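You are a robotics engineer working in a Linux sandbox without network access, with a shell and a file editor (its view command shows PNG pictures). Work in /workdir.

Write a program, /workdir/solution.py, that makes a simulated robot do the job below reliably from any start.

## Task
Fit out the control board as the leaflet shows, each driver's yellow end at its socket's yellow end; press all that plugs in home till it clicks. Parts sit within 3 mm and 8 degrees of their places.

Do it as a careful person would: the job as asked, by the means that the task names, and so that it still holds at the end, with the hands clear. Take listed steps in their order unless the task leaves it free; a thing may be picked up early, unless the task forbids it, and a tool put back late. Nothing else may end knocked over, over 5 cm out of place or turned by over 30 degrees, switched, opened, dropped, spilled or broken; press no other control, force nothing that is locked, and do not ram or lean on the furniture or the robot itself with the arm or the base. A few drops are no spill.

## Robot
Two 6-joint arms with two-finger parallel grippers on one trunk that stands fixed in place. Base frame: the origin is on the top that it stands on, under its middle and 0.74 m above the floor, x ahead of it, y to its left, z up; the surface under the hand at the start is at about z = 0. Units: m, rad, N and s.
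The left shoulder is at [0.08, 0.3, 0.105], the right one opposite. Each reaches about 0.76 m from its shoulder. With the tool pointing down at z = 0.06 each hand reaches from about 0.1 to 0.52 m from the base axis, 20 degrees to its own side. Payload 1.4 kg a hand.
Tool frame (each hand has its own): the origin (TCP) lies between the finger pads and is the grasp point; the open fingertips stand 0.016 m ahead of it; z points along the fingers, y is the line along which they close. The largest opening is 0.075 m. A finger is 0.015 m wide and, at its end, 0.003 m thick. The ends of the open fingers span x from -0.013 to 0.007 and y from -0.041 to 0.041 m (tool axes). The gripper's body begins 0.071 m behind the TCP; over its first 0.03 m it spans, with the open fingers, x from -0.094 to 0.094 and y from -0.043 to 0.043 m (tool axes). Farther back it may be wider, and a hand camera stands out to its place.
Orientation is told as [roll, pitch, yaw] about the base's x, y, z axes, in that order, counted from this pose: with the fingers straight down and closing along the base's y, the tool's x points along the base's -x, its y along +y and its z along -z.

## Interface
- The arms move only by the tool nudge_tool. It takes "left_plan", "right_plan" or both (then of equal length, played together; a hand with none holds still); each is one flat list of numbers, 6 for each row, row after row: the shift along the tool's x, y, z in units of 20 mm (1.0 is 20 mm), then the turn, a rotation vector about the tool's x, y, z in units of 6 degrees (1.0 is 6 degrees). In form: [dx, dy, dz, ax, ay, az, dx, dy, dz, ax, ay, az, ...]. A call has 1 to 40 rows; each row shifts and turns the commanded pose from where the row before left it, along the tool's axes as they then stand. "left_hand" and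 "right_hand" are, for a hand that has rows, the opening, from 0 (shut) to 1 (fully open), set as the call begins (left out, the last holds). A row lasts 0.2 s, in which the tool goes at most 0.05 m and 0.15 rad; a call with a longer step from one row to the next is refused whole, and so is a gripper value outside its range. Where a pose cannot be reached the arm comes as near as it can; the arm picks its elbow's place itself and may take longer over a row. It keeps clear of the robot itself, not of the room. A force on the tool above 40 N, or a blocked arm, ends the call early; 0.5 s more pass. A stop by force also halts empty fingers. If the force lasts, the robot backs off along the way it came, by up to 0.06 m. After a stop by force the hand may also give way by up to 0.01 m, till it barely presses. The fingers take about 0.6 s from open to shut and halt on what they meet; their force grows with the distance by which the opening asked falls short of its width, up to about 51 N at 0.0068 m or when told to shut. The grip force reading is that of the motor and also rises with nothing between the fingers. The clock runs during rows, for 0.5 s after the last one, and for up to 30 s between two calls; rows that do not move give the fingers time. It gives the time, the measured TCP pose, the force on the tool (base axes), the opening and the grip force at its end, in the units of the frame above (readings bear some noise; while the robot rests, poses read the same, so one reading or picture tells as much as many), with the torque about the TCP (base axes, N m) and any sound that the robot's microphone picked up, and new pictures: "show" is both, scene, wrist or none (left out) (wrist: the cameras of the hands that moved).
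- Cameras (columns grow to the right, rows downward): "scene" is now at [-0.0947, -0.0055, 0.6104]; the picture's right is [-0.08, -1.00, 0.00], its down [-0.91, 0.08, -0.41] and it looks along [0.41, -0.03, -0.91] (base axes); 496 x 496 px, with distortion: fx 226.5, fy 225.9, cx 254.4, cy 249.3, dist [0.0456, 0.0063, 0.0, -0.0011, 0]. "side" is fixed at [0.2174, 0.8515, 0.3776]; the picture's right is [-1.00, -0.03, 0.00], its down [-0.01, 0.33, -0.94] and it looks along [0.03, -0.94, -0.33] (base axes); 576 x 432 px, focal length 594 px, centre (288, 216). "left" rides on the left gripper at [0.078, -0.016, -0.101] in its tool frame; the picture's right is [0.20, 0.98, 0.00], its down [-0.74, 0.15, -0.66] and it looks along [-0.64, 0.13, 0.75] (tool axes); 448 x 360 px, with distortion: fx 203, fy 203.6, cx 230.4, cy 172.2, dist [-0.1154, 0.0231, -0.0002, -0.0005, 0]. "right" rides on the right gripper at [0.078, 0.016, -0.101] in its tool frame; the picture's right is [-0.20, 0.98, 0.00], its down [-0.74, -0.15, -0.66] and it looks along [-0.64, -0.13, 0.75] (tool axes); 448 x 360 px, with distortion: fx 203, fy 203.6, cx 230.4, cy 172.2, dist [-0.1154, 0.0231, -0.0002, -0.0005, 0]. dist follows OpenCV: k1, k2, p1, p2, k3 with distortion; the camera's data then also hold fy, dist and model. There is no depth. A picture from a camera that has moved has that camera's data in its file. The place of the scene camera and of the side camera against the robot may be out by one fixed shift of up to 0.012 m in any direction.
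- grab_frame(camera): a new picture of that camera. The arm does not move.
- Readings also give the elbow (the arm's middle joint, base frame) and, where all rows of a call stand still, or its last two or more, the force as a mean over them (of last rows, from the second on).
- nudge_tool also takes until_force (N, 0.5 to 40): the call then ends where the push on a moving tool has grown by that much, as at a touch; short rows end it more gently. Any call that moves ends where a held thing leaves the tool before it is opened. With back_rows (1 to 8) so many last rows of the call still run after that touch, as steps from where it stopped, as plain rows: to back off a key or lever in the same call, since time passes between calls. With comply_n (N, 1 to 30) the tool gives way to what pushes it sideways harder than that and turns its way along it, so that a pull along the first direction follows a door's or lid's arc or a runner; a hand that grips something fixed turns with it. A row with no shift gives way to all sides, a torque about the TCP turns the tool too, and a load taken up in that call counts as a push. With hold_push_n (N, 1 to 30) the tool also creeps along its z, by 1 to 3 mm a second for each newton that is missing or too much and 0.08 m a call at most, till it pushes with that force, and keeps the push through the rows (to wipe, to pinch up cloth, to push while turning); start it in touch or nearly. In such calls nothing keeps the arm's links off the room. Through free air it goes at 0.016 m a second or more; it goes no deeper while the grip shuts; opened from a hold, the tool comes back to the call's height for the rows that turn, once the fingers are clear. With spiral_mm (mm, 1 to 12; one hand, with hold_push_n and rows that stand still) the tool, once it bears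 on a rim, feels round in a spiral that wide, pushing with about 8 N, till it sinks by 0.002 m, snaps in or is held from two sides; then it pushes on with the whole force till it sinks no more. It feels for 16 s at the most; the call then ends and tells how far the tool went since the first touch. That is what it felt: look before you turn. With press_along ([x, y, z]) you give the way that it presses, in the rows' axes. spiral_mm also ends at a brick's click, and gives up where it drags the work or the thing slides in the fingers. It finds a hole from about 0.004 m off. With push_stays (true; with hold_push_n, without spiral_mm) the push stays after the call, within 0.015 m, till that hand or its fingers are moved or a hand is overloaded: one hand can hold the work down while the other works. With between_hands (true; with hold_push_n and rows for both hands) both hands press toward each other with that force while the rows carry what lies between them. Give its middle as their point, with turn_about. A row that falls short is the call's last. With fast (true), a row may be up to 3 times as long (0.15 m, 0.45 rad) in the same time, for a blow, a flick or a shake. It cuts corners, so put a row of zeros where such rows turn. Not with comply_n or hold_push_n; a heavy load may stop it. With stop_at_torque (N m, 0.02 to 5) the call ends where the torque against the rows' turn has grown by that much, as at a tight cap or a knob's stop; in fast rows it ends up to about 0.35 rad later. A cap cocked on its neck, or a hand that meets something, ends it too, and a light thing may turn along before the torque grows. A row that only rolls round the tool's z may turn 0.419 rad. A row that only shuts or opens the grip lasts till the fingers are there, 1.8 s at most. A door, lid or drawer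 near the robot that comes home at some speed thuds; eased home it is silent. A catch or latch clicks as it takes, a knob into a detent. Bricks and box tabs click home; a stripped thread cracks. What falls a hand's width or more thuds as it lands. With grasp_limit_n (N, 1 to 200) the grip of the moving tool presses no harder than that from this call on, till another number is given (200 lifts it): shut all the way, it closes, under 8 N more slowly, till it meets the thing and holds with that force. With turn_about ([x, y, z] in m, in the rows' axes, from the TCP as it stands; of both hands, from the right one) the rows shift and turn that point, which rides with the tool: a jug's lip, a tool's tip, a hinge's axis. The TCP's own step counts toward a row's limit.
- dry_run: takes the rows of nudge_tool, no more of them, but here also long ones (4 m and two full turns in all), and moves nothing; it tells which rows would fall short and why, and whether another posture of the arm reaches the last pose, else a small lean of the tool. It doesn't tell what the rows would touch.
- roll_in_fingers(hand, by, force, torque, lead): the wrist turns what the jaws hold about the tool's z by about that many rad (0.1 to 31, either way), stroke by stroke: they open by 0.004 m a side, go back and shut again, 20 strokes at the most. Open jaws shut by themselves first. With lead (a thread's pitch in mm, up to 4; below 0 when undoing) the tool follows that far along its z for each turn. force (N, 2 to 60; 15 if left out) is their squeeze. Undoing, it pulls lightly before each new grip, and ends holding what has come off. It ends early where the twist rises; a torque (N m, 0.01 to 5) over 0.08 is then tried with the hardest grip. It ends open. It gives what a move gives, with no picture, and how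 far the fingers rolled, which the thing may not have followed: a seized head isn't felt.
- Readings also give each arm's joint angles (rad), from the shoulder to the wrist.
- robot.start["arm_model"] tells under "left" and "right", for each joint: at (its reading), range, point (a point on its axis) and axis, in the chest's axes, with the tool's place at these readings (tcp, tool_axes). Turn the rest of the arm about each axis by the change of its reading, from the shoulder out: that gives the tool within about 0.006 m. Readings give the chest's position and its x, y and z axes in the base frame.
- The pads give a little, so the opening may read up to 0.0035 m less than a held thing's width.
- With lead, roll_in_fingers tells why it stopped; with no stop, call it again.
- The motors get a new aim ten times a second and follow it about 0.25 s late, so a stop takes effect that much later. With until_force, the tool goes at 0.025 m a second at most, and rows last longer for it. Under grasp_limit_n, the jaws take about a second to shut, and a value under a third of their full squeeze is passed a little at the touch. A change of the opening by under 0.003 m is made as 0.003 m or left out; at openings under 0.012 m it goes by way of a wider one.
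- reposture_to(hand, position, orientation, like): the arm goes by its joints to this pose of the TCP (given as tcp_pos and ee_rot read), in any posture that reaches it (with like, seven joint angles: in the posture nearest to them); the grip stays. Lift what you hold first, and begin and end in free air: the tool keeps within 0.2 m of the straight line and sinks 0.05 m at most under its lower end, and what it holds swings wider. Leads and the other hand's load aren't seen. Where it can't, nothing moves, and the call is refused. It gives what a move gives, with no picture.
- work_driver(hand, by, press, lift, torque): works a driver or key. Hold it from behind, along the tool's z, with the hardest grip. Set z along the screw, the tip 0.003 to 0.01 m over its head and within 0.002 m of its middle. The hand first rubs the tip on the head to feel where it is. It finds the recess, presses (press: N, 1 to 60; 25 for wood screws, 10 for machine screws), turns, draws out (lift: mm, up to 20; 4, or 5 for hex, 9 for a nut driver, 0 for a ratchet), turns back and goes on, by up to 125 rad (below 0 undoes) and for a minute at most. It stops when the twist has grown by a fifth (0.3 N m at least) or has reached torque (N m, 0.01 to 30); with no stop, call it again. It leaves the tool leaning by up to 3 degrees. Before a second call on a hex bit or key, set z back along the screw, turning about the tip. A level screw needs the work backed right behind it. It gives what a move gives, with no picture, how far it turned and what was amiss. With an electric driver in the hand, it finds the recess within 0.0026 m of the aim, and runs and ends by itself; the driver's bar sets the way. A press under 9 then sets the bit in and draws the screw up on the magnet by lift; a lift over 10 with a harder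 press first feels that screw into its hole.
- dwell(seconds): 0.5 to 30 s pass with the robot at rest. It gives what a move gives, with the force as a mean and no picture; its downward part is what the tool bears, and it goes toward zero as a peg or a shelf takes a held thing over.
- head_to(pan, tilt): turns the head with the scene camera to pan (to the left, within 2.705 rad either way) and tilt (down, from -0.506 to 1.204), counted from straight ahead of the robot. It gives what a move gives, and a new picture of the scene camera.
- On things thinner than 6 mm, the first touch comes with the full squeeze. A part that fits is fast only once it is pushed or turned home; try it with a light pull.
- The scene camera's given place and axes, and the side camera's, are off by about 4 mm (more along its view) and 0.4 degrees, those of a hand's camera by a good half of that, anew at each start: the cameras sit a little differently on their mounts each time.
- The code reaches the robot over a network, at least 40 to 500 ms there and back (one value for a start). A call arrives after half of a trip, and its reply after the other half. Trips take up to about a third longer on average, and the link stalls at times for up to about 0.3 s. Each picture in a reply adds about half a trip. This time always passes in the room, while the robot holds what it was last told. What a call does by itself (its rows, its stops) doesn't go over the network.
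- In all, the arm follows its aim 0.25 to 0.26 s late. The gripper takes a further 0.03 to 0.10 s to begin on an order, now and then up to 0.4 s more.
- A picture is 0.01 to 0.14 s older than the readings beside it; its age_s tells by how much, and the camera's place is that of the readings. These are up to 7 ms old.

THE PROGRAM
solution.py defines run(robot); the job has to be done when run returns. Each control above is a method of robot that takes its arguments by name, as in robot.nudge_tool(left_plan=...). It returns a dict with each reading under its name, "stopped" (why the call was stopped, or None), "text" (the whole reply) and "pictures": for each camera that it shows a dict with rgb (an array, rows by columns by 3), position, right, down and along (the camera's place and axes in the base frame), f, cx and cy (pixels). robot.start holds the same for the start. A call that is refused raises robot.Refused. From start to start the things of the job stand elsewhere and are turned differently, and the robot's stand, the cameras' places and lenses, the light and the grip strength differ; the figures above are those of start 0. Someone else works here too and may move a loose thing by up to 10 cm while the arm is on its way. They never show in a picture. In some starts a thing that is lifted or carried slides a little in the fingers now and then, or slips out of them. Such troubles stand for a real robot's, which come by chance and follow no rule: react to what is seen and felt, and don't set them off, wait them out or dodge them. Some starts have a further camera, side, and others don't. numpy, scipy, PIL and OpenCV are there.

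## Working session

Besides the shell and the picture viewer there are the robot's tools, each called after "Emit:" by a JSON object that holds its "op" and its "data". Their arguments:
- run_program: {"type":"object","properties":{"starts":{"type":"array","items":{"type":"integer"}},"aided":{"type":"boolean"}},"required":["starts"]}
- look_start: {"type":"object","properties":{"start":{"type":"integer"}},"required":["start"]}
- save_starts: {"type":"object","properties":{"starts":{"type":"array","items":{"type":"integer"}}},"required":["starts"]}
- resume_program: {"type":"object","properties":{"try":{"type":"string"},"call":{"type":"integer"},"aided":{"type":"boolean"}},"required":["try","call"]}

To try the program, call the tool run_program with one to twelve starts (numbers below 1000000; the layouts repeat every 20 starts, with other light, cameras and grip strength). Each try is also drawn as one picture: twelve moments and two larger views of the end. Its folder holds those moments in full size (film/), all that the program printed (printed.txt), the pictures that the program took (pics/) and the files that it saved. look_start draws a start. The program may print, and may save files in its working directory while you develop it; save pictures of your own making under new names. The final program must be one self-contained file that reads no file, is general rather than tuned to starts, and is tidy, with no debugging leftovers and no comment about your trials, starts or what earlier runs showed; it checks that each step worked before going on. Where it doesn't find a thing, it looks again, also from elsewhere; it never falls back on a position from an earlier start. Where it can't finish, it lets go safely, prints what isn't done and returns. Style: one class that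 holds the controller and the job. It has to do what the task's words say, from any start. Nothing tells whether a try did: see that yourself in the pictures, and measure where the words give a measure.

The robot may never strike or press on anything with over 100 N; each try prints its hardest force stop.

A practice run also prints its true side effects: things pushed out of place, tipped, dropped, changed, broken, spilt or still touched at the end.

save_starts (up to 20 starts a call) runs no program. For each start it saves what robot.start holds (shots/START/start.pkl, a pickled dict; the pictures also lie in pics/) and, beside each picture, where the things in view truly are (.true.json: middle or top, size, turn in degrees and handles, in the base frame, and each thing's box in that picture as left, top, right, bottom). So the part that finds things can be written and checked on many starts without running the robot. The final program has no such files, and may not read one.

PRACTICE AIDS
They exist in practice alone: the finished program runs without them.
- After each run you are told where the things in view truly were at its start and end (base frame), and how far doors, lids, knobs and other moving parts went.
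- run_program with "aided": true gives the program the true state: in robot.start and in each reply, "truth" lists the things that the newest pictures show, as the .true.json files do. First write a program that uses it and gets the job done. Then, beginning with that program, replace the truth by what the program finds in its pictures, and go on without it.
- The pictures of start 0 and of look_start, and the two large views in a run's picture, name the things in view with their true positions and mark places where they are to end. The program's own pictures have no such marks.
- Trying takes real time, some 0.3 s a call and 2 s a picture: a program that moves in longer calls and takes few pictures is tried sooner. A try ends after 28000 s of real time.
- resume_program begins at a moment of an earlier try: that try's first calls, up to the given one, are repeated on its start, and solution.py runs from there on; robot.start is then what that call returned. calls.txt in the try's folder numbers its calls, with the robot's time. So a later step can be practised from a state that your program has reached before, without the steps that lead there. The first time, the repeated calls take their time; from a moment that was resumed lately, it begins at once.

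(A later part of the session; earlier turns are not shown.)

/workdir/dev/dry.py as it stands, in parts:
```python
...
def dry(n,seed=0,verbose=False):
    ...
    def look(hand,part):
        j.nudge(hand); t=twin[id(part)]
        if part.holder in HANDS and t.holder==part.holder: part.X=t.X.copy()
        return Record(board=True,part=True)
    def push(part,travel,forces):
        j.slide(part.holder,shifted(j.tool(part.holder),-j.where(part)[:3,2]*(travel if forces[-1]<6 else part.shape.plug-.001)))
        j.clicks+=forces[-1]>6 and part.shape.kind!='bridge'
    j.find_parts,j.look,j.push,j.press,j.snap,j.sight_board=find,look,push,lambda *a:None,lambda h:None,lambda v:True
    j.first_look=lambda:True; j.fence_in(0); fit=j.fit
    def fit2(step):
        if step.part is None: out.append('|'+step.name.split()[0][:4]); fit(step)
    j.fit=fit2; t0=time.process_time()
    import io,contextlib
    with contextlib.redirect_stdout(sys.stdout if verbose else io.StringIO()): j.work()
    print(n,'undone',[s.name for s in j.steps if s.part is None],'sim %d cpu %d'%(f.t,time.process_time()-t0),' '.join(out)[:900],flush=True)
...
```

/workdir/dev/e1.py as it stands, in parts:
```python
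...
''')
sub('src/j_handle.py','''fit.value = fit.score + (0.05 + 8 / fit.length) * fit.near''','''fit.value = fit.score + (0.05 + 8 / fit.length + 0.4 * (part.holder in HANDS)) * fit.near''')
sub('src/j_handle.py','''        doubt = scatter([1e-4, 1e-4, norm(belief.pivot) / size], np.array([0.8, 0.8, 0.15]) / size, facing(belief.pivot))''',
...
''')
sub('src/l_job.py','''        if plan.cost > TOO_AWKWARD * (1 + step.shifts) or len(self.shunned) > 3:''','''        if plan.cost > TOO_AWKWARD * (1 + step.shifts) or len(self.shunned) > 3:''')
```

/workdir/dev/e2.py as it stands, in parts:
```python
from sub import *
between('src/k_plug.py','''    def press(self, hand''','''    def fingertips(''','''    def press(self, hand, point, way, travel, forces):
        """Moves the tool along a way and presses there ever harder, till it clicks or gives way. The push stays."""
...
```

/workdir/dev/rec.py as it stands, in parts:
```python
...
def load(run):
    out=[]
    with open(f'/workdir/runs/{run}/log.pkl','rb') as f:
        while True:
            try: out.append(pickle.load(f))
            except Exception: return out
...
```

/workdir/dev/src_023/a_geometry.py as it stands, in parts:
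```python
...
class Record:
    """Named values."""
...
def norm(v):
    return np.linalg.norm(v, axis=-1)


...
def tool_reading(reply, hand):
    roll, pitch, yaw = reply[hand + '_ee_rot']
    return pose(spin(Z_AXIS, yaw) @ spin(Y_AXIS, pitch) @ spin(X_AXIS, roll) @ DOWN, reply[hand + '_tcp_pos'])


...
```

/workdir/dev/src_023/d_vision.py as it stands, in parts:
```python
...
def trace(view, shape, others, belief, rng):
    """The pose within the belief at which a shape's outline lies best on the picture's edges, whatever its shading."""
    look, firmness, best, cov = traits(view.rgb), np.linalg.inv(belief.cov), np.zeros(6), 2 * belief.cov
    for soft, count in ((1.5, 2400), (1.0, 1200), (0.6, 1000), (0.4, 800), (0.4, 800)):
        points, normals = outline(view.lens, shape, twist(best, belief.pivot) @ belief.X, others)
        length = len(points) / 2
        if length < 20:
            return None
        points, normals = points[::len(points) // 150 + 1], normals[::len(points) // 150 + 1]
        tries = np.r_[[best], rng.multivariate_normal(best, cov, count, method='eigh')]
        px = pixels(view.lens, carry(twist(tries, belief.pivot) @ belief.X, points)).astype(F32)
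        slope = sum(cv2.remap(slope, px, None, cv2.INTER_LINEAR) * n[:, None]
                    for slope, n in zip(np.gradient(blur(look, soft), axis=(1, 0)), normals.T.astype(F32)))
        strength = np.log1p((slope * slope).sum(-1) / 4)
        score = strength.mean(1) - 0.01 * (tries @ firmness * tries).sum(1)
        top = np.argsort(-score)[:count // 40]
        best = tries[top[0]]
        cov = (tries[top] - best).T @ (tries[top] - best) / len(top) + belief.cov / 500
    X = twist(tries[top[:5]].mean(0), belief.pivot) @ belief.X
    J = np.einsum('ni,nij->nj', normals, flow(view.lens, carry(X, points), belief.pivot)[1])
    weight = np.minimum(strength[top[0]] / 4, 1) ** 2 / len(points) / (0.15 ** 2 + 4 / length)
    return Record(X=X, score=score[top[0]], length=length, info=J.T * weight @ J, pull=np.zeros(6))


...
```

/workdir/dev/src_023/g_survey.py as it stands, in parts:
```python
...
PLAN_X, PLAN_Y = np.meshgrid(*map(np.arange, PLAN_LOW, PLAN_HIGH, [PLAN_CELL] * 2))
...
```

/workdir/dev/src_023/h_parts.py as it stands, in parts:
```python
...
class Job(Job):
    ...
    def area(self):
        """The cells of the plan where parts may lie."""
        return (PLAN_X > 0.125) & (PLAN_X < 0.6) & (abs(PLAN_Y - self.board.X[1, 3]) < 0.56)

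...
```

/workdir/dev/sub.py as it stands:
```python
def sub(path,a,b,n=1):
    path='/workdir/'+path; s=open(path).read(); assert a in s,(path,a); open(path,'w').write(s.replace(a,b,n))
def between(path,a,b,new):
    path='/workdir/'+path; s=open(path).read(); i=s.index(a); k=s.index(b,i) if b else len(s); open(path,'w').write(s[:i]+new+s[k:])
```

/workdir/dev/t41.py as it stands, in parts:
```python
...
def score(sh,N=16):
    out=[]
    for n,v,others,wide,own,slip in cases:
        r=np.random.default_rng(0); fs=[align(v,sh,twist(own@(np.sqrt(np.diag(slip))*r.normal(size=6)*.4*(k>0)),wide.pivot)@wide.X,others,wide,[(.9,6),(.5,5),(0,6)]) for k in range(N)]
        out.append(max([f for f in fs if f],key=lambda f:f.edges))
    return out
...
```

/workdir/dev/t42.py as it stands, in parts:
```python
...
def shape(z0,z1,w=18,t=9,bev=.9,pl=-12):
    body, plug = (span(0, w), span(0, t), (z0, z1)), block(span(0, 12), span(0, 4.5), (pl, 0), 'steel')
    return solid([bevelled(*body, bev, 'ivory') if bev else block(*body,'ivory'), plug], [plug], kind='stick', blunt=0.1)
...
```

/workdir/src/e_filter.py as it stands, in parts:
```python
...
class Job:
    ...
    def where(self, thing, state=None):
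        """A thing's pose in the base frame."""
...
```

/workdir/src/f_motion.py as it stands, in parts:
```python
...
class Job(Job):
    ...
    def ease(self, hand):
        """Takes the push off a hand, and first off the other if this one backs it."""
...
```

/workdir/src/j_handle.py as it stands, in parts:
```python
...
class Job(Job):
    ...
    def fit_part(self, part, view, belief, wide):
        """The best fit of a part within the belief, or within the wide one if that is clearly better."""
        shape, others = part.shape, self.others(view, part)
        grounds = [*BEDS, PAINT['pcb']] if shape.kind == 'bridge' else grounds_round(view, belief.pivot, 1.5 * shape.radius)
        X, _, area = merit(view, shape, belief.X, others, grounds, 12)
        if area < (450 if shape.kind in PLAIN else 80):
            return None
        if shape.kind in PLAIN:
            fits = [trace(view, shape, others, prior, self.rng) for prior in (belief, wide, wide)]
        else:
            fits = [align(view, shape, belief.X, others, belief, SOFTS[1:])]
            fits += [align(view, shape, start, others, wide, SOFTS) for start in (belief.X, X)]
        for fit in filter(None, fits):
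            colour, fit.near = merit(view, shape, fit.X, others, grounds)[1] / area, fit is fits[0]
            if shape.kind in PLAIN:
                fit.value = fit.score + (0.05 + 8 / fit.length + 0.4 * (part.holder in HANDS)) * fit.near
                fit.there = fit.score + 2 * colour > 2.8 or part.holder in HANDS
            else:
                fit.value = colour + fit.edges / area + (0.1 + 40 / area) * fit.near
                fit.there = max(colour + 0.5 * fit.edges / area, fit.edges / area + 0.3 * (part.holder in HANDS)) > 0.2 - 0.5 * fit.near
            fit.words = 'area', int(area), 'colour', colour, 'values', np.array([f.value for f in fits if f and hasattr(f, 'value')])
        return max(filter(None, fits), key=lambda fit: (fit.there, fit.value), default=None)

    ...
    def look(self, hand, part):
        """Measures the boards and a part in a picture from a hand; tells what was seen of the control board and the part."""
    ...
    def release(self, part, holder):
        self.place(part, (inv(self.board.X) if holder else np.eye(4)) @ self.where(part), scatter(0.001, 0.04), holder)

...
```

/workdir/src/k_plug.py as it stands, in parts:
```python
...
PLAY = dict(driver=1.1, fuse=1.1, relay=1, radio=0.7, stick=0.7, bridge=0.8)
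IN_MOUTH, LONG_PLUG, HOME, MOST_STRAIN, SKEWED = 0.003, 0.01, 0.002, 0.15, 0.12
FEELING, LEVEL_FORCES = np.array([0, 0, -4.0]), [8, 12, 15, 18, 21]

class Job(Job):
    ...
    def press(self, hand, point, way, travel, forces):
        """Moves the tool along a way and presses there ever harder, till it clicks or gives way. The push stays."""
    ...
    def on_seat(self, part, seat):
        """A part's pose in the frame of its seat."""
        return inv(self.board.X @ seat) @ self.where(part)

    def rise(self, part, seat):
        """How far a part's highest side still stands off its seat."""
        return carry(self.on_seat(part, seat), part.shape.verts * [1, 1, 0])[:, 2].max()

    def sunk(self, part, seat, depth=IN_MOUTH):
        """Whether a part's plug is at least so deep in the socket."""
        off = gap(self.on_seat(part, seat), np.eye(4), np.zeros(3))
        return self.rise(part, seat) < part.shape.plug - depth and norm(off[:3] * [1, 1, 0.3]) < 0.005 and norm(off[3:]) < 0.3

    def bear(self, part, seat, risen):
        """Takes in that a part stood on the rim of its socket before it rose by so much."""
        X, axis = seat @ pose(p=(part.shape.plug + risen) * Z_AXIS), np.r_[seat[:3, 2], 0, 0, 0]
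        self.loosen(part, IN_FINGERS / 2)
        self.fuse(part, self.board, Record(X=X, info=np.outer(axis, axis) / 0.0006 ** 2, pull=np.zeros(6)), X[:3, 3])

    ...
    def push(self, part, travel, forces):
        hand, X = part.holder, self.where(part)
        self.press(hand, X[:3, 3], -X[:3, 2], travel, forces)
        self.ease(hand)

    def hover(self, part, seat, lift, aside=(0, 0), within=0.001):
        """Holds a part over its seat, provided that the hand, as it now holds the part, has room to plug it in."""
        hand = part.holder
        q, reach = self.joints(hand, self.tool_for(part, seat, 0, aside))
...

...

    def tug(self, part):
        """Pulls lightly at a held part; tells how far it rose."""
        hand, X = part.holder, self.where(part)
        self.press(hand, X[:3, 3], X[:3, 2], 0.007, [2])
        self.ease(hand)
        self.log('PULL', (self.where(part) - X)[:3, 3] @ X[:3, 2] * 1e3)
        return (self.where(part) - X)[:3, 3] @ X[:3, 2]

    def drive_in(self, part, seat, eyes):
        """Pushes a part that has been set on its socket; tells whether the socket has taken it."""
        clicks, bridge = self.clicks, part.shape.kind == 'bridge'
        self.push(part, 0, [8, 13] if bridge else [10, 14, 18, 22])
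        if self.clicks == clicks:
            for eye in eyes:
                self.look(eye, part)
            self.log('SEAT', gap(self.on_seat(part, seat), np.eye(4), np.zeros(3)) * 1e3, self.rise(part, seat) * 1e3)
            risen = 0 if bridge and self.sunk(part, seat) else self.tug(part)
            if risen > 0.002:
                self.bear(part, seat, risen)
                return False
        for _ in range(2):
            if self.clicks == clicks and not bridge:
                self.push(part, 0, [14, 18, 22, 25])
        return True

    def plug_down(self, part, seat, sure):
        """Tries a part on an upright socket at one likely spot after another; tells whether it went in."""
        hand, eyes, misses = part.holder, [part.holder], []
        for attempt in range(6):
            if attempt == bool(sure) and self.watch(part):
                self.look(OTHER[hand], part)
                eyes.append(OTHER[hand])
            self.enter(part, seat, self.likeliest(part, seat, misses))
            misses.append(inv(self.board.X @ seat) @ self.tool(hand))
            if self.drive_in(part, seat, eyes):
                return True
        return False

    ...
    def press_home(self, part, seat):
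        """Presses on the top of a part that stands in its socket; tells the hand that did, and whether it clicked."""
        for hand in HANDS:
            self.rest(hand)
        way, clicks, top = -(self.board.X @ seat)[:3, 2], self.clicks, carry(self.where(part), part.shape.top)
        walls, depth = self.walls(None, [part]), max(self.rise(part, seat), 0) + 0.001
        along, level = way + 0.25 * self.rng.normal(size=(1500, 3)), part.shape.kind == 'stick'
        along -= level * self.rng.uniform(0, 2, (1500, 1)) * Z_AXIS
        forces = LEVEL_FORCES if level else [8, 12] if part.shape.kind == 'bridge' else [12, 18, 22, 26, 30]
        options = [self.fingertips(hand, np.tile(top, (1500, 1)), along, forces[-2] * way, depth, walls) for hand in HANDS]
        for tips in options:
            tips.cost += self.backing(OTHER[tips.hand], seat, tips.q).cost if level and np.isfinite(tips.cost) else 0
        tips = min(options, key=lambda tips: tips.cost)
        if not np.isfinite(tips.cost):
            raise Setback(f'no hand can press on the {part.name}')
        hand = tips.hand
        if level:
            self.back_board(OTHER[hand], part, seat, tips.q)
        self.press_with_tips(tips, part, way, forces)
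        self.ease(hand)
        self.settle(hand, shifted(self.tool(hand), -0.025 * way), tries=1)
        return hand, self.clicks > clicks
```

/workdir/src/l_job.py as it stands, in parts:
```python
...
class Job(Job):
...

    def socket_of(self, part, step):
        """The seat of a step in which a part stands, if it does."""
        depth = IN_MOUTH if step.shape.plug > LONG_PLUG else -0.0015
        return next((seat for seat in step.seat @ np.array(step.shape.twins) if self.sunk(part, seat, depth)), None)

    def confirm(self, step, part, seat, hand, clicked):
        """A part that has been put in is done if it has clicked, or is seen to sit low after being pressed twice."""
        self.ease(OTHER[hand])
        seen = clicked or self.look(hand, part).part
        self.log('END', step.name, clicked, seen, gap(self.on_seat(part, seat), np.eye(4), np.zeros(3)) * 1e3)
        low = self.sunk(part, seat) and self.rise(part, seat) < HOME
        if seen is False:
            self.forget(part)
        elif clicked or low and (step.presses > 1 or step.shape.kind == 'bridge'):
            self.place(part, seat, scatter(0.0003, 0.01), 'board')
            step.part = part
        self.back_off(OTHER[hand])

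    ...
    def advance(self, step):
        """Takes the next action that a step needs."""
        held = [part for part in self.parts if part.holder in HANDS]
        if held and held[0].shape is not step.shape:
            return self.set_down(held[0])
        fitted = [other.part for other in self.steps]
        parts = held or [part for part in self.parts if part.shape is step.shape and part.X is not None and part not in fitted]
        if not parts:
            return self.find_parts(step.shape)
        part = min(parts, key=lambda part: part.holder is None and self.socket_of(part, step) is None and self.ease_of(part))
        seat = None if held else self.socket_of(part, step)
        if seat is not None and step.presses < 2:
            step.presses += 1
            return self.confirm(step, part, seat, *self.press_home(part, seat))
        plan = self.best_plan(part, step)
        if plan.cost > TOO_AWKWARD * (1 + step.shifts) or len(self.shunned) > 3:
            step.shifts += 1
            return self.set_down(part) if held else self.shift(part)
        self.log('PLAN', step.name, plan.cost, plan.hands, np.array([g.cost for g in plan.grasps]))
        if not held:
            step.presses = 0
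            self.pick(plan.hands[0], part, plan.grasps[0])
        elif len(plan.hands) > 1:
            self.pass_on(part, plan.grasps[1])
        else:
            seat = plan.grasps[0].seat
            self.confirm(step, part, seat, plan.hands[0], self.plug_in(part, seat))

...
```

```bash
cd /workdir/dev; cat > t80.py <<'E'
from rec import *
import glob,re
from a_geometry import *
for run in sorted(glob.glob('/workdir/runs/023_start*'))[:8]:
    N=[l.split() for l in open(run+'/notes.txt',errors='ignore')]; L=load(run.split('/')[-1])
    for i,w in enumerate(N):
        if len(w)>8 and w[2]=='SETBACK' and w[7]=='held' and w[5]=='hand':
            n=int(w[1]); h=w[4]; o='left' if h=='right' else 'right'
            g=max(int(x[1]) for x in N[:i] if len(x)>3 and x[2]=='grasp'); room=[x[-1] for x in N[:i] if len(x)>3 and x[2]=='grasp'][-1]
            M=tool_reading(L[g][2],h)
            print(run[-2:],n,h,w[-1],'room',room,'open %.1f'%(L[g][2][h+'_gripper_width']*1e3))
            for k in range(g+1,n+1):
                r=L[k][2]; d=lambda hh:M[:3,:3].T@(np.array(r[hh+'_tcp_pos'])-L[g][2][hh+'_tcp_pos'])*1e3
                print('    taker',d(h),'giver',d(o),'F',M[:3,:3].T@(np.array(r[o+'_contact_force'])-L[g][2][o+'_contact_force']))
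E
python3 t80.py | head -130
```

```text
41 250 right driver room 2.7 open 19.0
    taker [ 0.22  0.06 14.74] giver [-0.12  0.69  2.72] F [0.56 0.12 0.02]
    taker [ 1.32 -0.13 15.02] giver [-0.08  0.61  2.67] F [ 0.36  0.08 -0.06]
    taker [ 0.99 -0.78 14.8 ] giver [-0.15  0.62  2.6 ] F [ 0.17 -0.46  0.03]
    taker [-0.13 -0.96 15.04] giver [-0.06  0.61  2.5 ] F [-0.48  0.66 -0.54]
41 402 left driver room 5.27 open 26.5
    taker [-4.68  0.4   9.25] giver [0. 0. 0.] F [-1.73  0.55  0.09]
    taker [-3.42  0.26 11.78] giver [0. 0. 0.] F [-1.56 -0.55  0.26]
    taker [-3.8   0.25 10.74] giver [ 0.01 -0.1  -0.  ] F [-1.76  0.45 -0.32]
41 445 right driver room 2.14 open 19.0
    taker [-0.87  1.78  9.22] giver [ 1.15 -1.42  3.44] F [0.7  0.82 2.39]
    taker [ 0.66  0.68 12.81] giver [ 2.35 -2.37  6.3 ] F [-0.65 -0.51  1.94]
    taker [-0.    0.81 13.55] giver [ 2.53 -2.42  6.75] F [-1.04 -0.86  2.46]
    taker [ 0.14  0.42 14.56] giver [ 3.04 -2.56  7.5 ] F [-0.52  0.83  1.83]
41 470 right driver room 1.03 open 22.0
    taker [ 0.9   0.09 16.13] giver [1.27 0.03 9.1 ] F [-3.58 -0.59  5.78]
    taker [ 1.14 -1.53 19.34] giver [ 1.55 -1.28 12.88] F [-1.35 -0.26  3.51]
    taker [ 1.02 -1.59 19.4 ] giver [ 1.55 -1.28 12.88] F [-1.88  0.05  3.32]
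    taker [ 1.01 -1.52 19.28] giver [ 1.44 -1.34 12.94] F [-1.43 -0.06  3.22]
41 808 right fuse room 1.32 open 13.0
    taker [-0.38 -5.26 13.06] giver [-0.07  0.09  0.21] F [-0.52 -0.38  0.97]
    taker [ 0.14 -3.88 14.58] giver [0.12 0.78 1.14] F [ 0.69 -0.52  1.53]
    taker [-0.28 -3.54 15.27] giver [-0.3   1.02  1.74] F [ 0.1  -0.1   2.46]
    taker [-0.32 -3.24 15.36] giver [-0.32  1.11  1.73] F [-0.49 -0.96  1.94]
41 987 right radio room 4.58 open 13.2
    taker [ 6.19  4.25 21.9 ] giver [ 1.36 -1.39  4.26] F [-0.25 -0.6   2.99]
    taker [ 5.9   4.2  22.25] giver [ 1.52 -1.57  4.65] F [-0.93  0.65  2.25]
    taker [ 7.5   3.97 21.84] giver [ 1.64 -1.59  4.72] F [ 0.03 -0.24  0.59]
42 515 right driver room 3.45 open 18.9
    taker [3.82 1.43 9.61] giver [ 0.83 -0.18  1.22] F [-1.26 -0.91  1.84]
    taker [-1.46  0.34 12.1 ] giver [ 1.38 -0.14  2.46] F [0.1  0.88 0.48]
    taker [-1.32  2.46 12.66] giver [ 1.38 -0.14  2.46] F [-0.43  1.02  1.37]
    taker [-0.61  1.33 12.49] giver [ 1.35 -0.1   2.55] F [-0.12 -0.7   1.17]
42 656 left fuse room 1.26 open 13.1
    taker [-0.63  3.09 11.5 ] giver [ 0.41 -0.14  0.82] F [0.26 1.3  1.38]
    taker [-0.82  2.49 14.16] giver [ 0.89 -0.66  3.15] F [0.41 0.93 2.77]
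    taker [-0.45  2.43 15.2 ] giver [ 0.91 -1.24  3.87] F [2.4 0.5 1.8]
    taker [-0.48  2.34 15.1 ] giver [ 1.06 -1.22  4.21] F [-0.06 -0.02  1.7 ]
42 680 left fuse room 0.78 open 13.1
    taker [-3.27 -2.35 10.81] giver [0.18 0.03 0.28] F [0.8  0.4  2.86]
    taker [-2.5  -2.34 13.51] giver [1.06 0.16 1.53] F [0.31 0.06 1.7 ]
    taker [-0.81 -2.26 14.18] giver [2.02 0.54 2.53] F [0.25 1.03 2.14]
    taker [-2.1  -1.68 14.84] giver [2.14 0.63 2.66] F [-0.13  1.39  2.24]
42 705 left fuse room 1.21 open 13.1
    taker [-2.02  1.92 11.67] giver [ 0.39 -0.03  0.91] F [ 0.23 -0.08  1.16]
    taker [-0.36  1.59 13.59] giver [ 1.33 -0.72  2.72] F [1.41 1.47 1.68]
    taker [-0.41  1.24 15.12] giver [ 1.71 -1.04  3.92] F [0.73 0.59 1.8 ]
    taker [-0.8  1.2 15.3] giver [ 1.84 -1.16  4.18] F [ 1.21 -0.08  2.09]
43 158 left driver room 2.78 open 20.3
    taker [-2.   -1.52  9.77] giver [0.02 0.1  0.01] F [-0.49  0.89  0.11]
    taker [-1.84 -3.29  9.83] giver [-0.01  0.09  0.11] F [-0.63 -0.23  1.26]
    taker [-0.77 -2.64 10.61] giver [0.06 0.26 0.35] F [-0.75  0.18  0.51]
    taker [ 2.32 -1.85 11.48] giver [0.06 0.26 0.35] F [-0.33 -0.63  0.7 ]
43 500 left driver room 3.26 open 20.3
    taker [-3.14 -2.4   9.11] giver [0.05 0.09 0.14] F [0.27 0.82 1.09]
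    taker [-2.16 -1.81  9.39] giver [-0.05  0.24  0.36] F [ 0.24 -0.42  2.29]
    taker [-1.32 -0.47 10.01] giver [-0.04  0.58  0.86] F [ 0.46  0.89 -0.32]
    taker [ 0.68 -1.69 10.79] giver [-0.98  1.08  1.57] F [0.54 0.62 2.07]
43 594 right driver room 1.47 open 21.5
    taker [ 0.92  3.86 16.55] giver [-0.47 -0.56  1.99] F [ 0.23 -0.35  0.75]
    taker [ 2.09  1.88 19.62] giver [-0.91 -0.65  4.3 ] F [-1.66  1.12  0.5 ]
    taker [ 0.99  1.58 19.4 ] giver [-0.9  -0.58  4.06] F [ 0.41 -0.75  1.32]
    taker [ 1.91  1.85 19.69] giver [-0.9  -0.58  4.06] F [-0.46 -0.24  1.28]
43 1417 left stick room 2.52 open 15.0
    taker [-1.11 -1.59 24.07] giver [-0.25  0.41 13.82] F [-1.72 -0.07  2.3 ]
    taker [ 0.85 -5.6  31.74] giver [ 3.78  0.58 11.61] F [-0.9   1.17  0.45]
    taker [-0.03 -5.41 30.73] giver [ 3.49  0.65 11.39] F [ 0.08 -0.15  0.91]
    taker [-1.9  -5.   29.62] giver [ 2.62  0.58 10.93] F [-0.59 -0.09  0.01]
43 1511 right stick room 9.95 open 15.0
    taker [ 2.85  4.13 16.7 ] giver [2.98 2.52 4.6 ] F [ 0.68 -0.09  0.55]
    taker [ 1.94  4.26 19.43] giver [2.76 2.35 4.41] F [0.53 0.83 0.22]
    taker [ 1.62  2.48 19.22] giver [2.3  1.73 3.85] F [0.17 0.55 0.2 ]
47 501 left fuse room 1.24 open 13.2
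    taker [ 1.65  2.73 17.92] giver [-0.03 -0.06  0.53] F [ 0.31 -0.66  0.45]
    taker [ 4.4   2.64 19.41] giver [-0.31 -0.28  0.94] F [-0.29 -0.5   0.72]
    taker [ 2.44  3.94 19.66] giver [-0.37 -0.37  0.84] F [-0.49 -0.6   0.7 ]
    taker [ 2.6   4.63 20.77] giver [-0.38 -0.29  1.07] F [-0.11 -1.    0.25]
47 555 left fuse room 0.86 open 13.2
    taker [-3.78 -4.01 11.92] giver [ 0.13 -0.12  1.72] F [-1.49  0.45  1.75]
    taker [-3.01 -4.17 14.32] giver [ 0.8  -0.51  3.49] F [-0.03  0.89  0.85]
    taker [-2.47 -4.56 15.49] giver [ 1.29 -0.57  4.34] F [0.16 1.21 1.28]
    taker [-2.82 -4.89 15.23] giver [ 1.26 -0.55  4.43] F [0.1  0.86 0.91]
48 113 right driver room 3.39 open 18.9
    taker [ 1.56 -0.76  5.36] giver [0.09 1.29 2.29] F [ 0.73 -0.09  2.12]
    taker [ 2.74  1.07 11.98] giver [1.14 3.01 7.65] F [ 0.55 -1.22  3.18]
    taker [3.55 1.14 9.84] giver [1.25 2.47 6.68] F [ 0.8  -0.52  1.29]
48 678 right driver room 2.4 open 18.8
    taker [ 1.97 -0.86 10.59] giver [1.52 0.62 5.87] F [ 0.42 -0.57  1.49]
    taker [ 0.55 -0.39 15.05] giver [1.03 1.14 9.38] F [ 1.18 -0.7   1.95]
    taker [ 1.07 -0.12 15.22] giver [1.07 1.28 9.54] F [-0.34 -0.27  1.67]
    taker [ 1.03 -0.08 15.69] giver [1.08 1.38 9.94] F [ 1.09 -0.82  2.08]
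49 219 right driver room 2.84 open 19.8
    taker [-0.24  1.43  7.84] giver [-1.06 -0.61  2.09] F [0.98 0.23 1.13]
    taker [ 0.43 -0.28 12.4 ] giver [-0.55 -2.62  5.9 ] F [-0.47  0.85  2.75]
    taker [ 0.39 -0.47 12.51] giver [-0.63 -2.85  6.38] F [ 0.48 -0.18  2.41]
    taker [ 0.66 -1.2  13.16] giver [-0.38 -3.03  6.71] F [1.46 0.2  0.8 ]
49 313 right driver room 2.0 open 18.8
    taker [-1.34  1.34  8.72] giver [0.1  0.   0.22] F [ 0.21 -0.94  0.5 ]
    taker [-0.89  1.75 10.57] giver [ 0.91 -0.04  1.92] F [-1.38 -1.54  0.39]
    taker [-0.82  1.95 11.17] giver [1.14 0.03 2.44] F [-0.37 -0.73  0.9 ]
    taker [ 0.62  2.07 12.43] giver [1.78 0.34 3.81] F [-0.96 -0.6   0.72]
49 507 right driver room 3.26 open 19.6
    taker [ 1.66 -0.48  7.9 ] giver [0.38 0.08 0.16] F [ 0.38 -0.72  0.06]
    taker [-1.6  -1.47  9.46] giver [ 0.54 -0.07  0.47] F [0.12 0.41 0.68]
    taker [-1.23 -1.71  9.68] giver [ 0.64 -0.07  0.49] F [ 0.2  -0.79  1.35]
    taker [-1.12 -1.89 10.28] giver [ 0.71 -0.2   0.68] F [0.57 0.06 0.29]
49 531 right driver room 3.61 open 19.6
    taker [ 0.04 -2.2   8.44] giver [ 0.44 -0.09  0.38] F [-0.29 -0.5   0.56]
    taker [-1.67 -2.39 10.8 ] giver [ 0.88 -0.38  0.86] F [-1.05 -0.62 -0.98]
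    taker [-3.64 -1.4  11.57] giver [ 0.96 -0.18  0.97] F [-0.22 -0.79  0.78]
    taker [-3.13 -1.1  11.55] giver [ 1.05 -0.18  0.99] F [ 1.46 -0.79 -0.15]
49 858 left fuse room 1.28 open 13.2
    taker [1.02 2.34 8.3 ] giver [ 0.85 -0.43  2.77] F [0.21 0.32 1.09]
    taker [ 1.35  1.9  10.25] giver [ 0.95 -0.59  4.1 ] F [-0.46  0.51  1.46]
    taker [ 0.99  1.63 12.17] giver [ 1.61 -0.96  5.81] F [1.14 0.43 1.7 ]
    taker [ 0.19  1.7  12.4 ] giver [ 1.75 -1.07  6.29] F [0.27 1.16 1.26]
49 879 left fuse room 1.47 open 13.2
    taker [0.94 2.23 8.2 ] giver [0.8  0.51 3.85] F [ 0.3  -0.31  1.18]
    taker [ 1.35  2.21 12.21] giver [1.19 0.52 7.27] F [ 0.29 -1.34  1.25]
    taker [ 1.06  2.21 12.77] giver [1.32 0.56 7.8 ] F [-0.13 -0.44  1.64]
    taker [ 2.07  1.21 12.54] giver [1.25 0.57 7.87] F [ 0.76 -0.48  0.95]
50 546 left fuse room -0.01 open 13.2
    taker [1.7  2.03 8.73] giver [-0.34 -0.37  1.47] F [-2.35 -0.96  0.53]
    taker [ 1.69  1.77 10.06] giver [-0.45 -0.34  2.5 ] F [ 1.06 -0.53  1.45]
    taker [ 1.15  1.75 10.95] giver [-0.75 -0.56  3.81] F [0.49 0.76 2.22]
    taker [ 1.    1.39 12.17] giver [-0.75  0.37  5.23] F [-3.5  -1.81 -0.41]
50 1422 left stick room 4.75 open 14.9
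    taker [ 2.66 -2.23 21.41] giver [-0.07 -0.15  1.62] F [ 0.55 -1.69 -0.73]
    taker [ 2.66 -2.45 22.22] giver [-0.07 -0.15  1.62] F [ 0.44 -0.98  0.84]
    taker [ 2.51 -1.46 22.11] giver [-0.07 -0.15  1.62] F [ 1.14 -1.39  0.04]
```

```bash
cd /workdir/dev; grep -n "PLAN_LOW\|PLAN_HIGH" ../src/*.py | head -4; cat > e3.py <<'E'
from sub import *
sub('src/d_vision.py','''    return Record(X=X, score=score[top[0]], length=length, info=J.T * weight @ J, pull=np.zeros(6))''',
'''    return Record(X=X, score=score[top[0]] - 0.012 * best @ firmness @ best, length=length, info=J.T * weight @ J, pull=np.zeros(6))''')
sub('src/j_handle.py','''for prior in (belief, wide, wide)]''','''for prior in [belief] + [wide] * 2 * int(area > 800)]''')
between('src/k_plug.py','    def tug(self, part):','    def plug_down(','''    def tug(self, part):
        """Pulls lightly at a held part; tells how far it rose."""
        X = self.where(part)
        self.press(part.holder, X[:3, 3], X[:3, 2], 0.008, [4])
        self.log('PULL', (self.where(part) - X)[:3, 3] @ X[:3, 2] * 1e3)
        return (self.where(part) - X)[:3, 3] @ X[:3, 2]

    def drive_in(self, part, seat, eyes, forces):
        """Pushes a part that has been set on its socket; tells whether the socket has taken it."""
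        clicks = self.clicks
        self.push(part, 0, forces)
        if self.clicks > clicks:
            return True
        for eye in eyes:
            self.look(eye, part)
        self.log('SEAT', gap(self.on_seat(part, seat), np.eye(4), np.zeros(3)) * 1e3, self.rise(part, seat) * 1e3)
        if part.shape.kind == 'bridge' and self.sunk(part, seat):
            return True
        risen = self.tug(part)
        if risen > 0.005:
            self.bear(part, seat, risen)
        self.ease(part.holder)
        return risen < 0.005

''')
sub('src/k_plug.py','''            if self.drive_in(part, seat, eyes):''','''            forces = BRIDGE_FORCES if part.shape.kind == 'bridge' else [10, 14, 18, 22] if attempt % 2 == 0 else [14, 18, 22, 26]
            if self.drive_in(part, seat, eyes, forces):''')
sub('src/k_plug.py','''FEELING, LEVEL_FORCES = np.array([0, 0, -4.0]), [8, 12, 15, 18, 21]''','''FEELING, LEVEL_FORCES, BRIDGE_FORCES = np.array([0, 0, -4.0]), [8, 12, 15, 18, 21], [8, 13]''')
sub('src/k_plug.py','''LEVEL_FORCES if level else [8, 12] if part.shape.kind == 'bridge' else [12, 18, 22, 26, 30]''','''LEVEL_FORCES if level else BRIDGE_FORCES if part.shape.kind == 'bridge' else [12, 18, 22, 26]''')
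sub('src/k_plug.py','''    def sunk(self, part, seat, depth=IN_MOUTH):
        """Whether a part's plug is at least so deep in the socket."""
        off = gap(self.on_seat(part, seat), np.eye(4), np.zeros(3))
        return self.rise(part, seat) < part.shape.plug - depth and norm(off[:3] * [1, 1, 0.3]) < 0.005 and norm(off[3:]) < 0.3''',
'''    def sunk(self, part, seat, depth=IN_MOUTH, aside=0.005):
        """Whether a part's plug is at least so deep in the socket."""
        off = gap(self.on_seat(part, seat), np.eye(4), np.zeros(3))
        return self.rise(part, seat) < part.shape.plug - depth and norm(off[:3] * [1, 1, 0.2]) < aside and norm(off[3:]) < 60 * aside''')
between('src/l_job.py','    def socket_of(','    def confirm(','''    def socket_of(self, part, step):
        """The seat of a step in which a part stands, if it does."""
        depth, aside = dict(stick=(-0.004, 0.009), bridge=(IN_MOUTH, 0.005)).get(step.shape.kind, (-0.0015, 0.003))
        return next((seat for seat in step.seat @ np.array(step.shape.twins) if self.sunk(part, seat, depth, aside)), None)

''')
sub('src/l_job.py','''        if seat is not None and step.presses < 2:''','''        if seat is not None and part.holder is None:
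            self.release(part, 'board')
        if seat is not None and step.presses < 2:''')
sub('src/k_plug.py','IN_MOUTH, LONG_PLUG, HOME, MOST_STRAIN, SKEWED = 0.003, 0.01, 0.002, 0.15, 0.12','IN_MOUTH, HOME, MOST_STRAIN, SKEWED = 0.003, 0.002, 0.15, 0.12')
sub('src/h_parts.py','(PLAN_X < 0.6)','(PLAN_X < 0.64)')
E
python3 e3.py; grep -n "LONG_PLUG" ../src/*.py; grep -n "plug=\|plug =\|def part_shape\|def .*_shape" ../src/c_models.py; sed -n 1,180p ../src/c_models.py
```

```text
../src/d_vision.py:383:PLAN_CELL, PLAN_LOW, PLAN_HIGH = 0.003, np.array([0, -0.7]), np.array([0.8, 0.7])
../src/d_vision.py:388:    x, y = np.meshgrid(*map(np.arange, PLAN_LOW, PLAN_HIGH, [PLAN_CELL] * 2))
../src/d_vision.py:418:        origin = PLAN_LOW + np.array([i, j]) * PLAN_CELL - (R @ shape.middle)[:2]
../src/g_survey.py:4:PLAN_X, PLAN_Y = np.meshgrid(*map(np.arange, PLAN_LOW, PLAN_HIGH, [PLAN_CELL] * 2))
13:def hand_shape(hand, inner, outer=None):
57:def board_shape():
90:def driver_shape(colour):
100:    return solid(body + details, body + bounds, kind='driver', colour=colour, top=np.array([0, -1.5, 16]) * MM, twins=[np.eye(4)], plug=6 * MM, blunt=0.1,
104:def fuse_shape(colour):
107:    return solid(pieces, kind='fuse', colour=colour, twins=[np.eye(4), HALF_TURN], plug=7 * MM, blunt=0.1,
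111:def relay_shape():
114:    return solid(pieces, kind='relay', colour='orange', twins=[np.eye(4), HALF_TURN], plug=9 * MM, blunt=0.1,
118:def radio_shape():
122:    return solid(pieces + [shield], pieces, kind='radio', colour='purple', twins=[np.eye(4), HALF_TURN], plug=6 * MM, blunt=0.1,
126:def stick_shape():
127:    body, plug = (span(0, 18), span(0, 9), (0, 40)), block(span(0, 12), span(0, 4.5), (-12, 0), 'steel')
129:                 twins=[np.eye(4), HALF_TURN], plug=12 * MM, blunt=0.1, ups=np.array([Y_AXIS, -Y_AXIS]))
132:def bridge_shape():
137:    return solid(deck + details, deck + legs, kind='bridge', colour='grey', twins=[np.eye(4), HALF_TURN], plug=16.4 * MM,
158:def parts_board_shape(hand):
174:def leaflet_shape():
from b_shapes import *


# ---------------------------------------------------------------- the robot's own shape

# Cross-sections of a finger from its tip back: z, x from, x to, inner face, outer face.
FINGER = ((15.2, -3.4, 6.5, 0, 2.5), (13.7, -5.3, 6.9, 0, 2.8), (-7.5, -24.2, 6.8, 0.3, 6.4),
          (-22.3, -37.4, 7.1, 1.3, 11.1), (-47.3, -59.6, 7.1, 2.7, 21.8), (-57.3, -81, 6, 3.5, 27.1),
          (-64, -92, 7, 3.5, 28))
TIP = np.array([1.5, 0, 15.2]) * MM


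def hand_shape(hand, inner, outer=None):
    """A hand with its fingers at an opening, or with the room they sweep between two openings."""
    inner, outer = inner / MM / 2, (outer or inner) / MM / 2
    pieces = []
    for side in (-1, 1):
        cuts = [(z, x0, x1, *sorted((side * (inner + y0), side * (outer + y1)))) for z, x0, x1, y0, y1 in FINGER]
        pieces += [wedge(low, high, 'finger' if low[0] > -50 else 'unknown') for high, low in zip(cuts, cuts[1:])]
    body = [block((-96, 9), span(0, 2 * max(48, outer + 30)), (-100, -60)), block((-76, -12), (-32, 32), (-170, -100))]
    camera = [block((64, 98), span(-16 * SIDE[hand], 30), (-121, -87)),
              block((-12, 70), span(-8 * SIDE[hand], 28), (-135, -105))]
    return solid(pieces + body + camera, blunt=0.1)


def hand_balls(hand, steps):
    """Points on a shut hand with their radii, and the side to which each moves as it opens."""
    corners = hand_shape(hand, 0).corners
    groups = [([1], 0, -1), ([7], 0, 1), ([0], 0, -1), ([6], 0, 1), ([2, 3], 1, -1), ([8, 9], 1, 1),
              ([4], 2, -1), ([10], 2, 1), ([12, 13, 14, 15], 2, 0)]
    rows = [(*point, (0, 2 * MM, 5 * MM)[level], side)
            for which, level, side in groups for point in skin(corners[which], steps[level])]
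    rows = np.unique(np.round(rows, 4), axis=0)
    return Record(points=rows[:, :3], radii=rows[:, 3], sides=rows[:, 4:] * Y_AXIS / 2)


ARM_SHAPES = [solid([block((-48, 48), (-48, 48), (-105, 45))]), solid([block((-45, 45), (-42, 42), (-45, 305))]),
              solid([block((-55, 45), (-38, 38), (-40, 285))]), solid([block((-75, 45), (-42, 42), (-35, 110))])]
ARM_BALLS = [(1, (0.15, 0.21, 0.264), 0.05), (2, (0.07, 0.13, 0.19, 0.25), 0.042), (3, (0.037, 0.074), 0.045)]
STAND = solid([block((-120, 65), (-50, 50), (0, 700)), block((-120, 55), (-300, 300), (0, 125))]
              + [block((15, 105), span(y, 220), (0, 20)) for y in (-305, 305)]
              + [block((10, 110), span(y, 100), (0, 100)) for y in (-300, 300)])
TABLE = solid([block((-300, 1200), (-1200, 1200), (-300, 0))])
BACKDROP = solid([block((-9000, 9000), (-9000, 9000), (3000, 3100), 'wood')])


# ---------------------------------------------------------------- the things of the job

HALF_TURN = pose(np.diag([-1.0, -1.0, 1.0]))
DRIVER_SOCKETS, FUSE_HOLDERS = (-72, -36, 0, 36, 72), (-88, -56, -24)


def slot(x, y, width, length, top):
    return block(span(x, width), span(y, length), (top - 1, top + 0.02), 'slot')


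def board_shape():
    """The control board: x runs toward the extruder socket, y toward the terminals."""
    body = [block((-125, 125), (-85, 85), (0, 34), 'case'), block((-112.3, 112.3), (-72.2, 72.2), (38.4, 40), 'pcb'),
            block(span(22, 30.3), span(-43, 30.3), (40, 51.1), 'black'),
            block(span(72, 9.3), span(-43, 28.3), (40, 49.1), 'cream')]
    details = [slot(72, -43, 2.7, 22.2, 49.1), block(span(90, 13.35), (-85.02, -84), span(18, 5.5), 'slot')]
    details += [block(span(5.5 * k - 20, 2.8), (-85.02, -84), span(16, 17.1), 'slot') for k in range(12)]
    marks = [(10, -33, 51), (34, -33, 51), (72, -39, 49), (90, -85, 18), (-20, -85, 16), (40, -85, 16)]
    bounds = [block((-82, 82), (46, 70), (40, 51.1))]
    for x in DRIVER_SOCKETS:
        body += [block(span(x, 19.5), span(26, 27.4), (40, 49), 'black')]
        details += [slot(x - 6.35, 26, 2.9, 21.6, 49), slot(x + 6.35, 26, 2.9, 21.6, 49),
                    block(span(x, 19.54), span(38.2, 3.04), (40, 49.1), 'yellow'),
                    rod(x, 50, 3.55, (40, 49.2), 'black'), rod(x, 50, 3.55, (49.2, 49.5), 'white'),
                    block(span(x, 18), span(65.5, 9), (40, 51.1), 'terminal')]
        marks += [(x, 42, 49), (x, 12, 49), (x, 65, 51)]
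    for x in FUSE_HOLDERS:
        body += [block(span(x, 9.3), span(-43, 23.3), (40, 50.1), 'black')]
        details += [slot(x, -43, 2.9, 16.8, 50.1)]
        marks += [(x, -38, 50)]
    for x, width, length in ((-80, 7.8, 5.8), (-50, 11.8, 5.8), (-2, 15.8, 15.8), (44, 9.9, 7.9), (82, 14, 6)):
        details += [block(span(x, width), span(-13 if x == -80 else -12, length), (40, 41.7), 'black')]
        marks += [(x, -12, 42)]
    for s in (-1, 1):
        details += [block(span(s * 105, 10), (-70, 70), (-2.9, 0))]
        details += [rod(s * 102, 26, 5.5, (40, 43.1), 'steel'), rod(s * 102, 26, 2.3, (40, 59.5), 'steel'),
                    slot(22 + s * 8, -43, 2.9, 16.7, 51.1),
                    rod(s * 106, -66, 2.9, (40, 41), 'steel'), rod(s * 106, 66, 2.9, (40, 41), 'steel')]
        bounds += [block(span(s * 102, 6), span(26, 6), (40, 60))]
        marks += [(s * 102, 26, 43), (s * 112, -72, 40), (s * 112, 72, 40), (s * 125, -85, 34)]
    return solid(body + details, body + bounds, marks=np.array(marks) * MM, blunt=0.1)


def driver_shape(colour):
    """Like every part: the plane z = 0 meets its seat, and it plugs in along -z."""
    body = [block(span(0, 15.2), span(0, 20.3), (2.5, 4.1), 'white'), block(span(0, 14), (5.3, 10), (4.1, 10), 'yellow')]
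    details = [block(span(0, 10.4), (-10, 4), (4.1, 7.1), colour)]
    details += [block(span(k * 2.925, 1.3), (-10, 4), (4.1, 16), colour) for k in range(-2, 3)]
    bounds = [block(span(0, 13), (-10, 4), (4.1, 16))]
    for x in (-6.35, 6.35):
        body += [block(span(x, 2.5), span(0, 20.3), (0, 2.5), 'black')]
        details += [block(span(x, 0.64), span((k - 3.5) * 2.54, 0.64), (-6, 0), 'gold') for k in range(8)]
        bounds += [block(span(x, 0.64), span(0, 18.4), (-6, 0))]
    return solid(body + details, body + bounds, kind='driver', colour=colour, top=np.array([0, -1.5, 16]) * MM, twins=[np.eye(4)], plug=6 * MM, blunt=0.1,
                 ups=np.array([X_AXIS, -X_AXIS, Y_AXIS, -Y_AXIS, -Z_AXIS]))


def fuse_shape(colour):
    pieces = [block(span(0, 4), span(0, 18.5), (0, 10.5), colour), block(span(0, 5), span(0, 19), (10.5, 12.5), colour)]
    pieces += [block(span(0, 0.8), span(y, 5.2), (-7, 0), 'steel') for y in (-4.65, 4.65)]
    return solid(pieces, kind='fuse', colour=colour, twins=[np.eye(4), HALF_TURN], plug=7 * MM, blunt=0.1,
                 ups=np.array([X_AXIS, -X_AXIS]))


def relay_shape():
    pieces = [block(span(0, 28), span(0, 28), (0, 25), 'orange')]
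    pieces += [block(span(x, 0.8), span(y, 6.3), (-9, 0), 'steel') for x in (-8, 8) for y in (-4.3, 4.3)]
    return solid(pieces, kind='relay', colour='orange', twins=[np.eye(4), HALF_TURN], plug=9 * MM, blunt=0.1,
                 ups=np.r_[np.eye(3), -np.eye(3)])


def radio_shape():
    pieces = [block(span(0, 1.6), span(0, 25), (0, 22), 'purple'), block(span(0, 6), span(0, 25), (22, 32), 'purple'),
              block(span(0, 1.6), span(0, 21), (-6, 0), 'purple')]
    shield = block(span(0, 3), span(0, 16), (4, 20), 'shield')
    return solid(pieces + [shield], pieces, kind='radio', colour='purple', twins=[np.eye(4), HALF_TURN], plug=6 * MM, blunt=0.1,
                 ups=np.array([X_AXIS, -X_AXIS, Z_AXIS]))


def stick_shape():
    body, plug = (span(0, 18), span(0, 9), (0, 40)), block(span(0, 12), span(0, 4.5), (-12, 0), 'steel')
    return solid([bevelled(*body[:2], (-1.5, 40.5), 0.9, 'ivory'), plug], [block(*body), plug], kind='stick', colour='ivory',
                 twins=[np.eye(4), HALF_TURN], plug=12 * MM, blunt=0.1, ups=np.array([Y_AXIS, -Y_AXIS]))


def bridge_shape():
    deck = [block(span(0, 220), span(0, 46), (30, 40), 'grey')]
    details = [rod(x, 0, 19, (29.98, 40.02), 'black', 16) for x in (-52, 0, 52)]
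    details += [rod(x, 0, 5.5, (0, 30), 'grey') for x in (-102, 102)]
    legs = [block(span(x, 11), span(0, 11), (0, 30)) for x in (-102, 102)]
    return solid(deck + details, deck + legs, kind='bridge', colour='grey', twins=[np.eye(4), HALF_TURN], plug=16.4 * MM,
                 blunt=0.1, ups=np.array([Y_AXIS, -Y_AXIS, Z_AXIS, -Z_AXIS]))


def leaflet_steps():
    """What goes where on the control board, in the leaflet's order."""
    axis_driver = driver_shape('blue')
    rows = [(f'{name} driver', axis_driver, (x, 26, 49)) for name, x in zip(('X', 'Y', 'Z1', 'Z2'), DRIVER_SOCKETS)]
    rows += [('extruder driver', driver_shape('red'), (DRIVER_SOCKETS[-1], 26, 49))]
    rows += [(f'{amps} A fuse', fuse_shape(colour), (x, -43, 50.1))
             for amps, colour, x in zip((10, 15, 30), ('scarlet', 'blue', 'green'), FUSE_HOLDERS)]
    rows += [('relay', relay_shape(), (22, -43, 51.1)), ('radio card', radio_shape(), (72, -43, 49.1)),
             ('memory stick', stick_shape(), (90, -85, 18)), ('fan bridge', bridge_shape(), (0, 26, 43.1))]
    return [Record(name=name, shape=shape, part=None, presses=0, shifts=0, seat=pose(spin(X_AXIS, np.pi / 2 * (shape.kind == 'stick')), np.array(at) * MM))
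            for name, shape, at in rows]


def holder(x, y, width, length, top, slots, long):
    return [block(span(x, width), span(y, length), (9, top), 'pink')] + [slot(x + s, y, 2.9, long, top) for s in slots]


def parts_board_shape(hand):
    """The board with foam holders on one hand's side, its y axis pointing away from the robot."""
    if hand == 'left':
        groups = [holder(x, y, 22.5, 29.3, 19, (-6.35, 6.35), 21.6) for x, y in ((-65, -75), (0, -75), (65, -75), (0, 0))]
        groups += [holder(-40, 75, 30.5, 30.5, 20, (-8, 8), 16.7), holder(55, 60, 12, 29, 19, (0,), 22),
                   [block(span(-65, 29.3), span(0, 22.5), (9, 19), 'pink'), slot(-65, -6.35, 21.6, 2.9, 19),
                    slot(-65, 6.35, 21.6, 2.9, 19)]]
    else:
        groups = [holder(x, -75, 12.5, 25.5, 20, (0,), 16.8) for x in (-80, -30, 20)]
        groups += [[block(span(x, 4), span(55, 4), (9, 12), 'black')] for x in (-102, 102)]
    plate = block(span(0, 210 if hand == 'left' else 250), (-120, 120), (0, 9), 'ply')
    marks = np.r_[[g[0].verts[4:].mean(0) for g in groups], plate.verts[4:]]
    rest = [block(span(80, 12), (-78, -48), (9, 15))] * (hand == 'right')
    return solid([plate] + sum(groups, rest), [plate] + rest + [g[0] for g in groups], marks=marks, blunt=0.25)


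def leaflet_shape():
    """The leaflet leans back from its foot, which runs along its y axis."""
    return solid([wedge((0, 0, 193, -210, 210), (267, 186, 195, -210, 210))])


LEAFLET_FOOT = solid([block((0, 30), (-212, 212), (0, 1), 'paper'), block((-20, 0), (-240, 240), (0, 1), 'wood'),
                      block((0, 30), (-245, -222), (0, 1), 'wood'), block((0, 30), (222, 245), (0, 1), 'wood')])
```

```bash
cd /workdir/dev; (timeout 500 python3 dry.py 0 > /tmp/d0.txt 2>&1 &) ; timeout 500 python3 dry.py 3 2>&1 | tail -20; sleep 5; tail -20 /tmp/d0.txt; cat wrapper_full.py
```

```text
3 undone ['memory stick'] sim 3176 cpu 354 |X LRL LRL RL L |Y LRL LRL RL L |Z1 LRL LRL RL L |Z2 LRL7 LRL6 RL L |extr LR LR R |10 RL6 RL L |15 RL9 RL6 L |30 RLR10 RLR10 LR R |rela LR LR R |radi L L |memo RLR R X(stick does not go in) RLR LR R X(right hand finds no clear way) RLR6 LR11 RLR6 LRL7 RLR6 LR11 RLR6 X(left hand finds no clear way) R X(left hand cannot back the cont) R R X(stick does not go in) RLR LRL7 RLR LR R X(stick sits askew in the finger) RLR6 LR11 R X(stick does not go in) RLR7 LRL8 RLR6 LR R X(stick does not go in) RL RL10 L9 X(right hand cannot back the con) LRL12 RLR7 LR11 R X(left hand cannot back the cont) RLR8 |memo LR10 R X(left hand cannot back the cont) RLR LRL7 RLR LR R X(stick does not go in) RLR6 LRL8 RLR7 LRL7 RLR6 LR11 RLR6 LR11 R X(stick does not go in) RLR6 LRL8 RLR7 LR R X(stick sits askew in the finger) R R X(stick sits askew in the finger) R X(stick sits askew in the finger) RLR7 LR11 R X(stick 
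import sys,os,shutil
if not os.path.exists('src'): shutil.copytree('/workdir/src','src',ignore=shutil.ignore_patterns('__pycache__'))
sys.path[:0]=['/workdir/dev']
from rec import *
sys.path.insert(0,os.path.abspath('src'))
from l_job import *
import resource
class Enough(BaseException): pass
def run(robot):
    cv2.setNumThreads(1); robot=Recorder(robot); j=Job(); j.setup(robot); logger(j); shower(j); events(j); fit=j.fit; log=j.log; n=[0]
    def fit_saved(step):
        if step.part is None:
            save(j,f'job_{robot.n}.pkl'); j.log('STEP',step.name); fit(step)
    def counted(*w):
        log(*w); n[0]+=w[0]=='SETBACK'
        if w[0]=='SETBACK' and not isinstance(w[1],Setback): import traceback; log('BUG',traceback.format_exc())
        if n[0]>22 or j.reply['time_s']>2600 or os.path.exists('/workdir/STOP'): raise Enough
    j.fit=fit_saved; j.log=counted
    try: j.work()
    except Enough: print('cut short')
    save(j,'job_end.pkl')
    print('cpu %d s, %d MB'%(time.process_time(),resource.getrusage(0).ru_maxrss/1024))
```

```bash
cd /workdir/dev; pkill -f dry.py; python3 - <<'E'
s=open('dry.py').read()
s=s.replace("    j.first_look=lambda:True;","    j.feel_in=lambda part,seat,reach:j.hover(part,seat,0) or True\n    j.first_look=lambda:True;")
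open('dry.py','w').write(s)
E
(timeout 500 python3 dry.py 0 5 > /tmp/d0.txt 2>&1 &) ; timeout 500 python3 dry.py 3 8 2>&1 | tail -20; sleep 15; tail -20 /tmp/d0.txt
```

```text
3 undone [] sim 823 cpu 77 |X LRL LRL RL L |Y LRL LRL RL L |Z1 LRL LRL RL L |Z2 LRL7 LRL6 RL L |extr LR LR R |10 RL6 RL L |15 RL9 RL6 L |30 RLR10 RLR10 LR R |rela LR LR R |radi L L |memo RLR R |fan LRL LRL X(right hand finds no clear way) LRL X(right hand finds no clear way) LRL RL L
8 undone [] sim 594 cpu 40 |X LR LR R |Y LR LR R |Z1 LR LR R |Z2 LR LR R |extr LR LR R |10 RL RL L |15 RL6 RL L |30 RL RL L |rela LR LR R |radi L L |memo R R |fan R R
0 undone [] sim 621 cpu 48 |X LR LR R |Y LR LR R |Z1 LR LR R |Z2 LR LR R |extr LR LR R |10 RL RL L |15 RL RL L |30 RL RL L |rela LR LR R |radi L L |memo RL RL L |fan R R
5 undone [] sim 635 cpu 46 |X LR LR R |Y LR LR R |Z1 LR LR R |Z2 LR LR R |extr LR LR R |10 RL7 RL L |15 RLR10 RLR9 LR R |30 RL RL L |rela LR LR R |radi L L |memo RL RL9 L |fan R R
```

```bash
cd /workdir; sed -i 's/n\[0\]>22 or j.reply\[.time_s.\]>2600/n[0]>26 or j.reply["time_s"]>3000/' dev/wrapper_full.py; cp dev/wrapper_full.py solution.py; rm -f STOP; grep -n "n\[0\]>" solution.py; df -h /workdir | tail -1; du -sh runs
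```

```text
17:        if n[0]>26 or j.reply["time_s"]>3000 or os.path.exists('/workdir/STOP'): raise Enough
/dev/vda        252G   13G   69G  16% /
7.7G	runs
```

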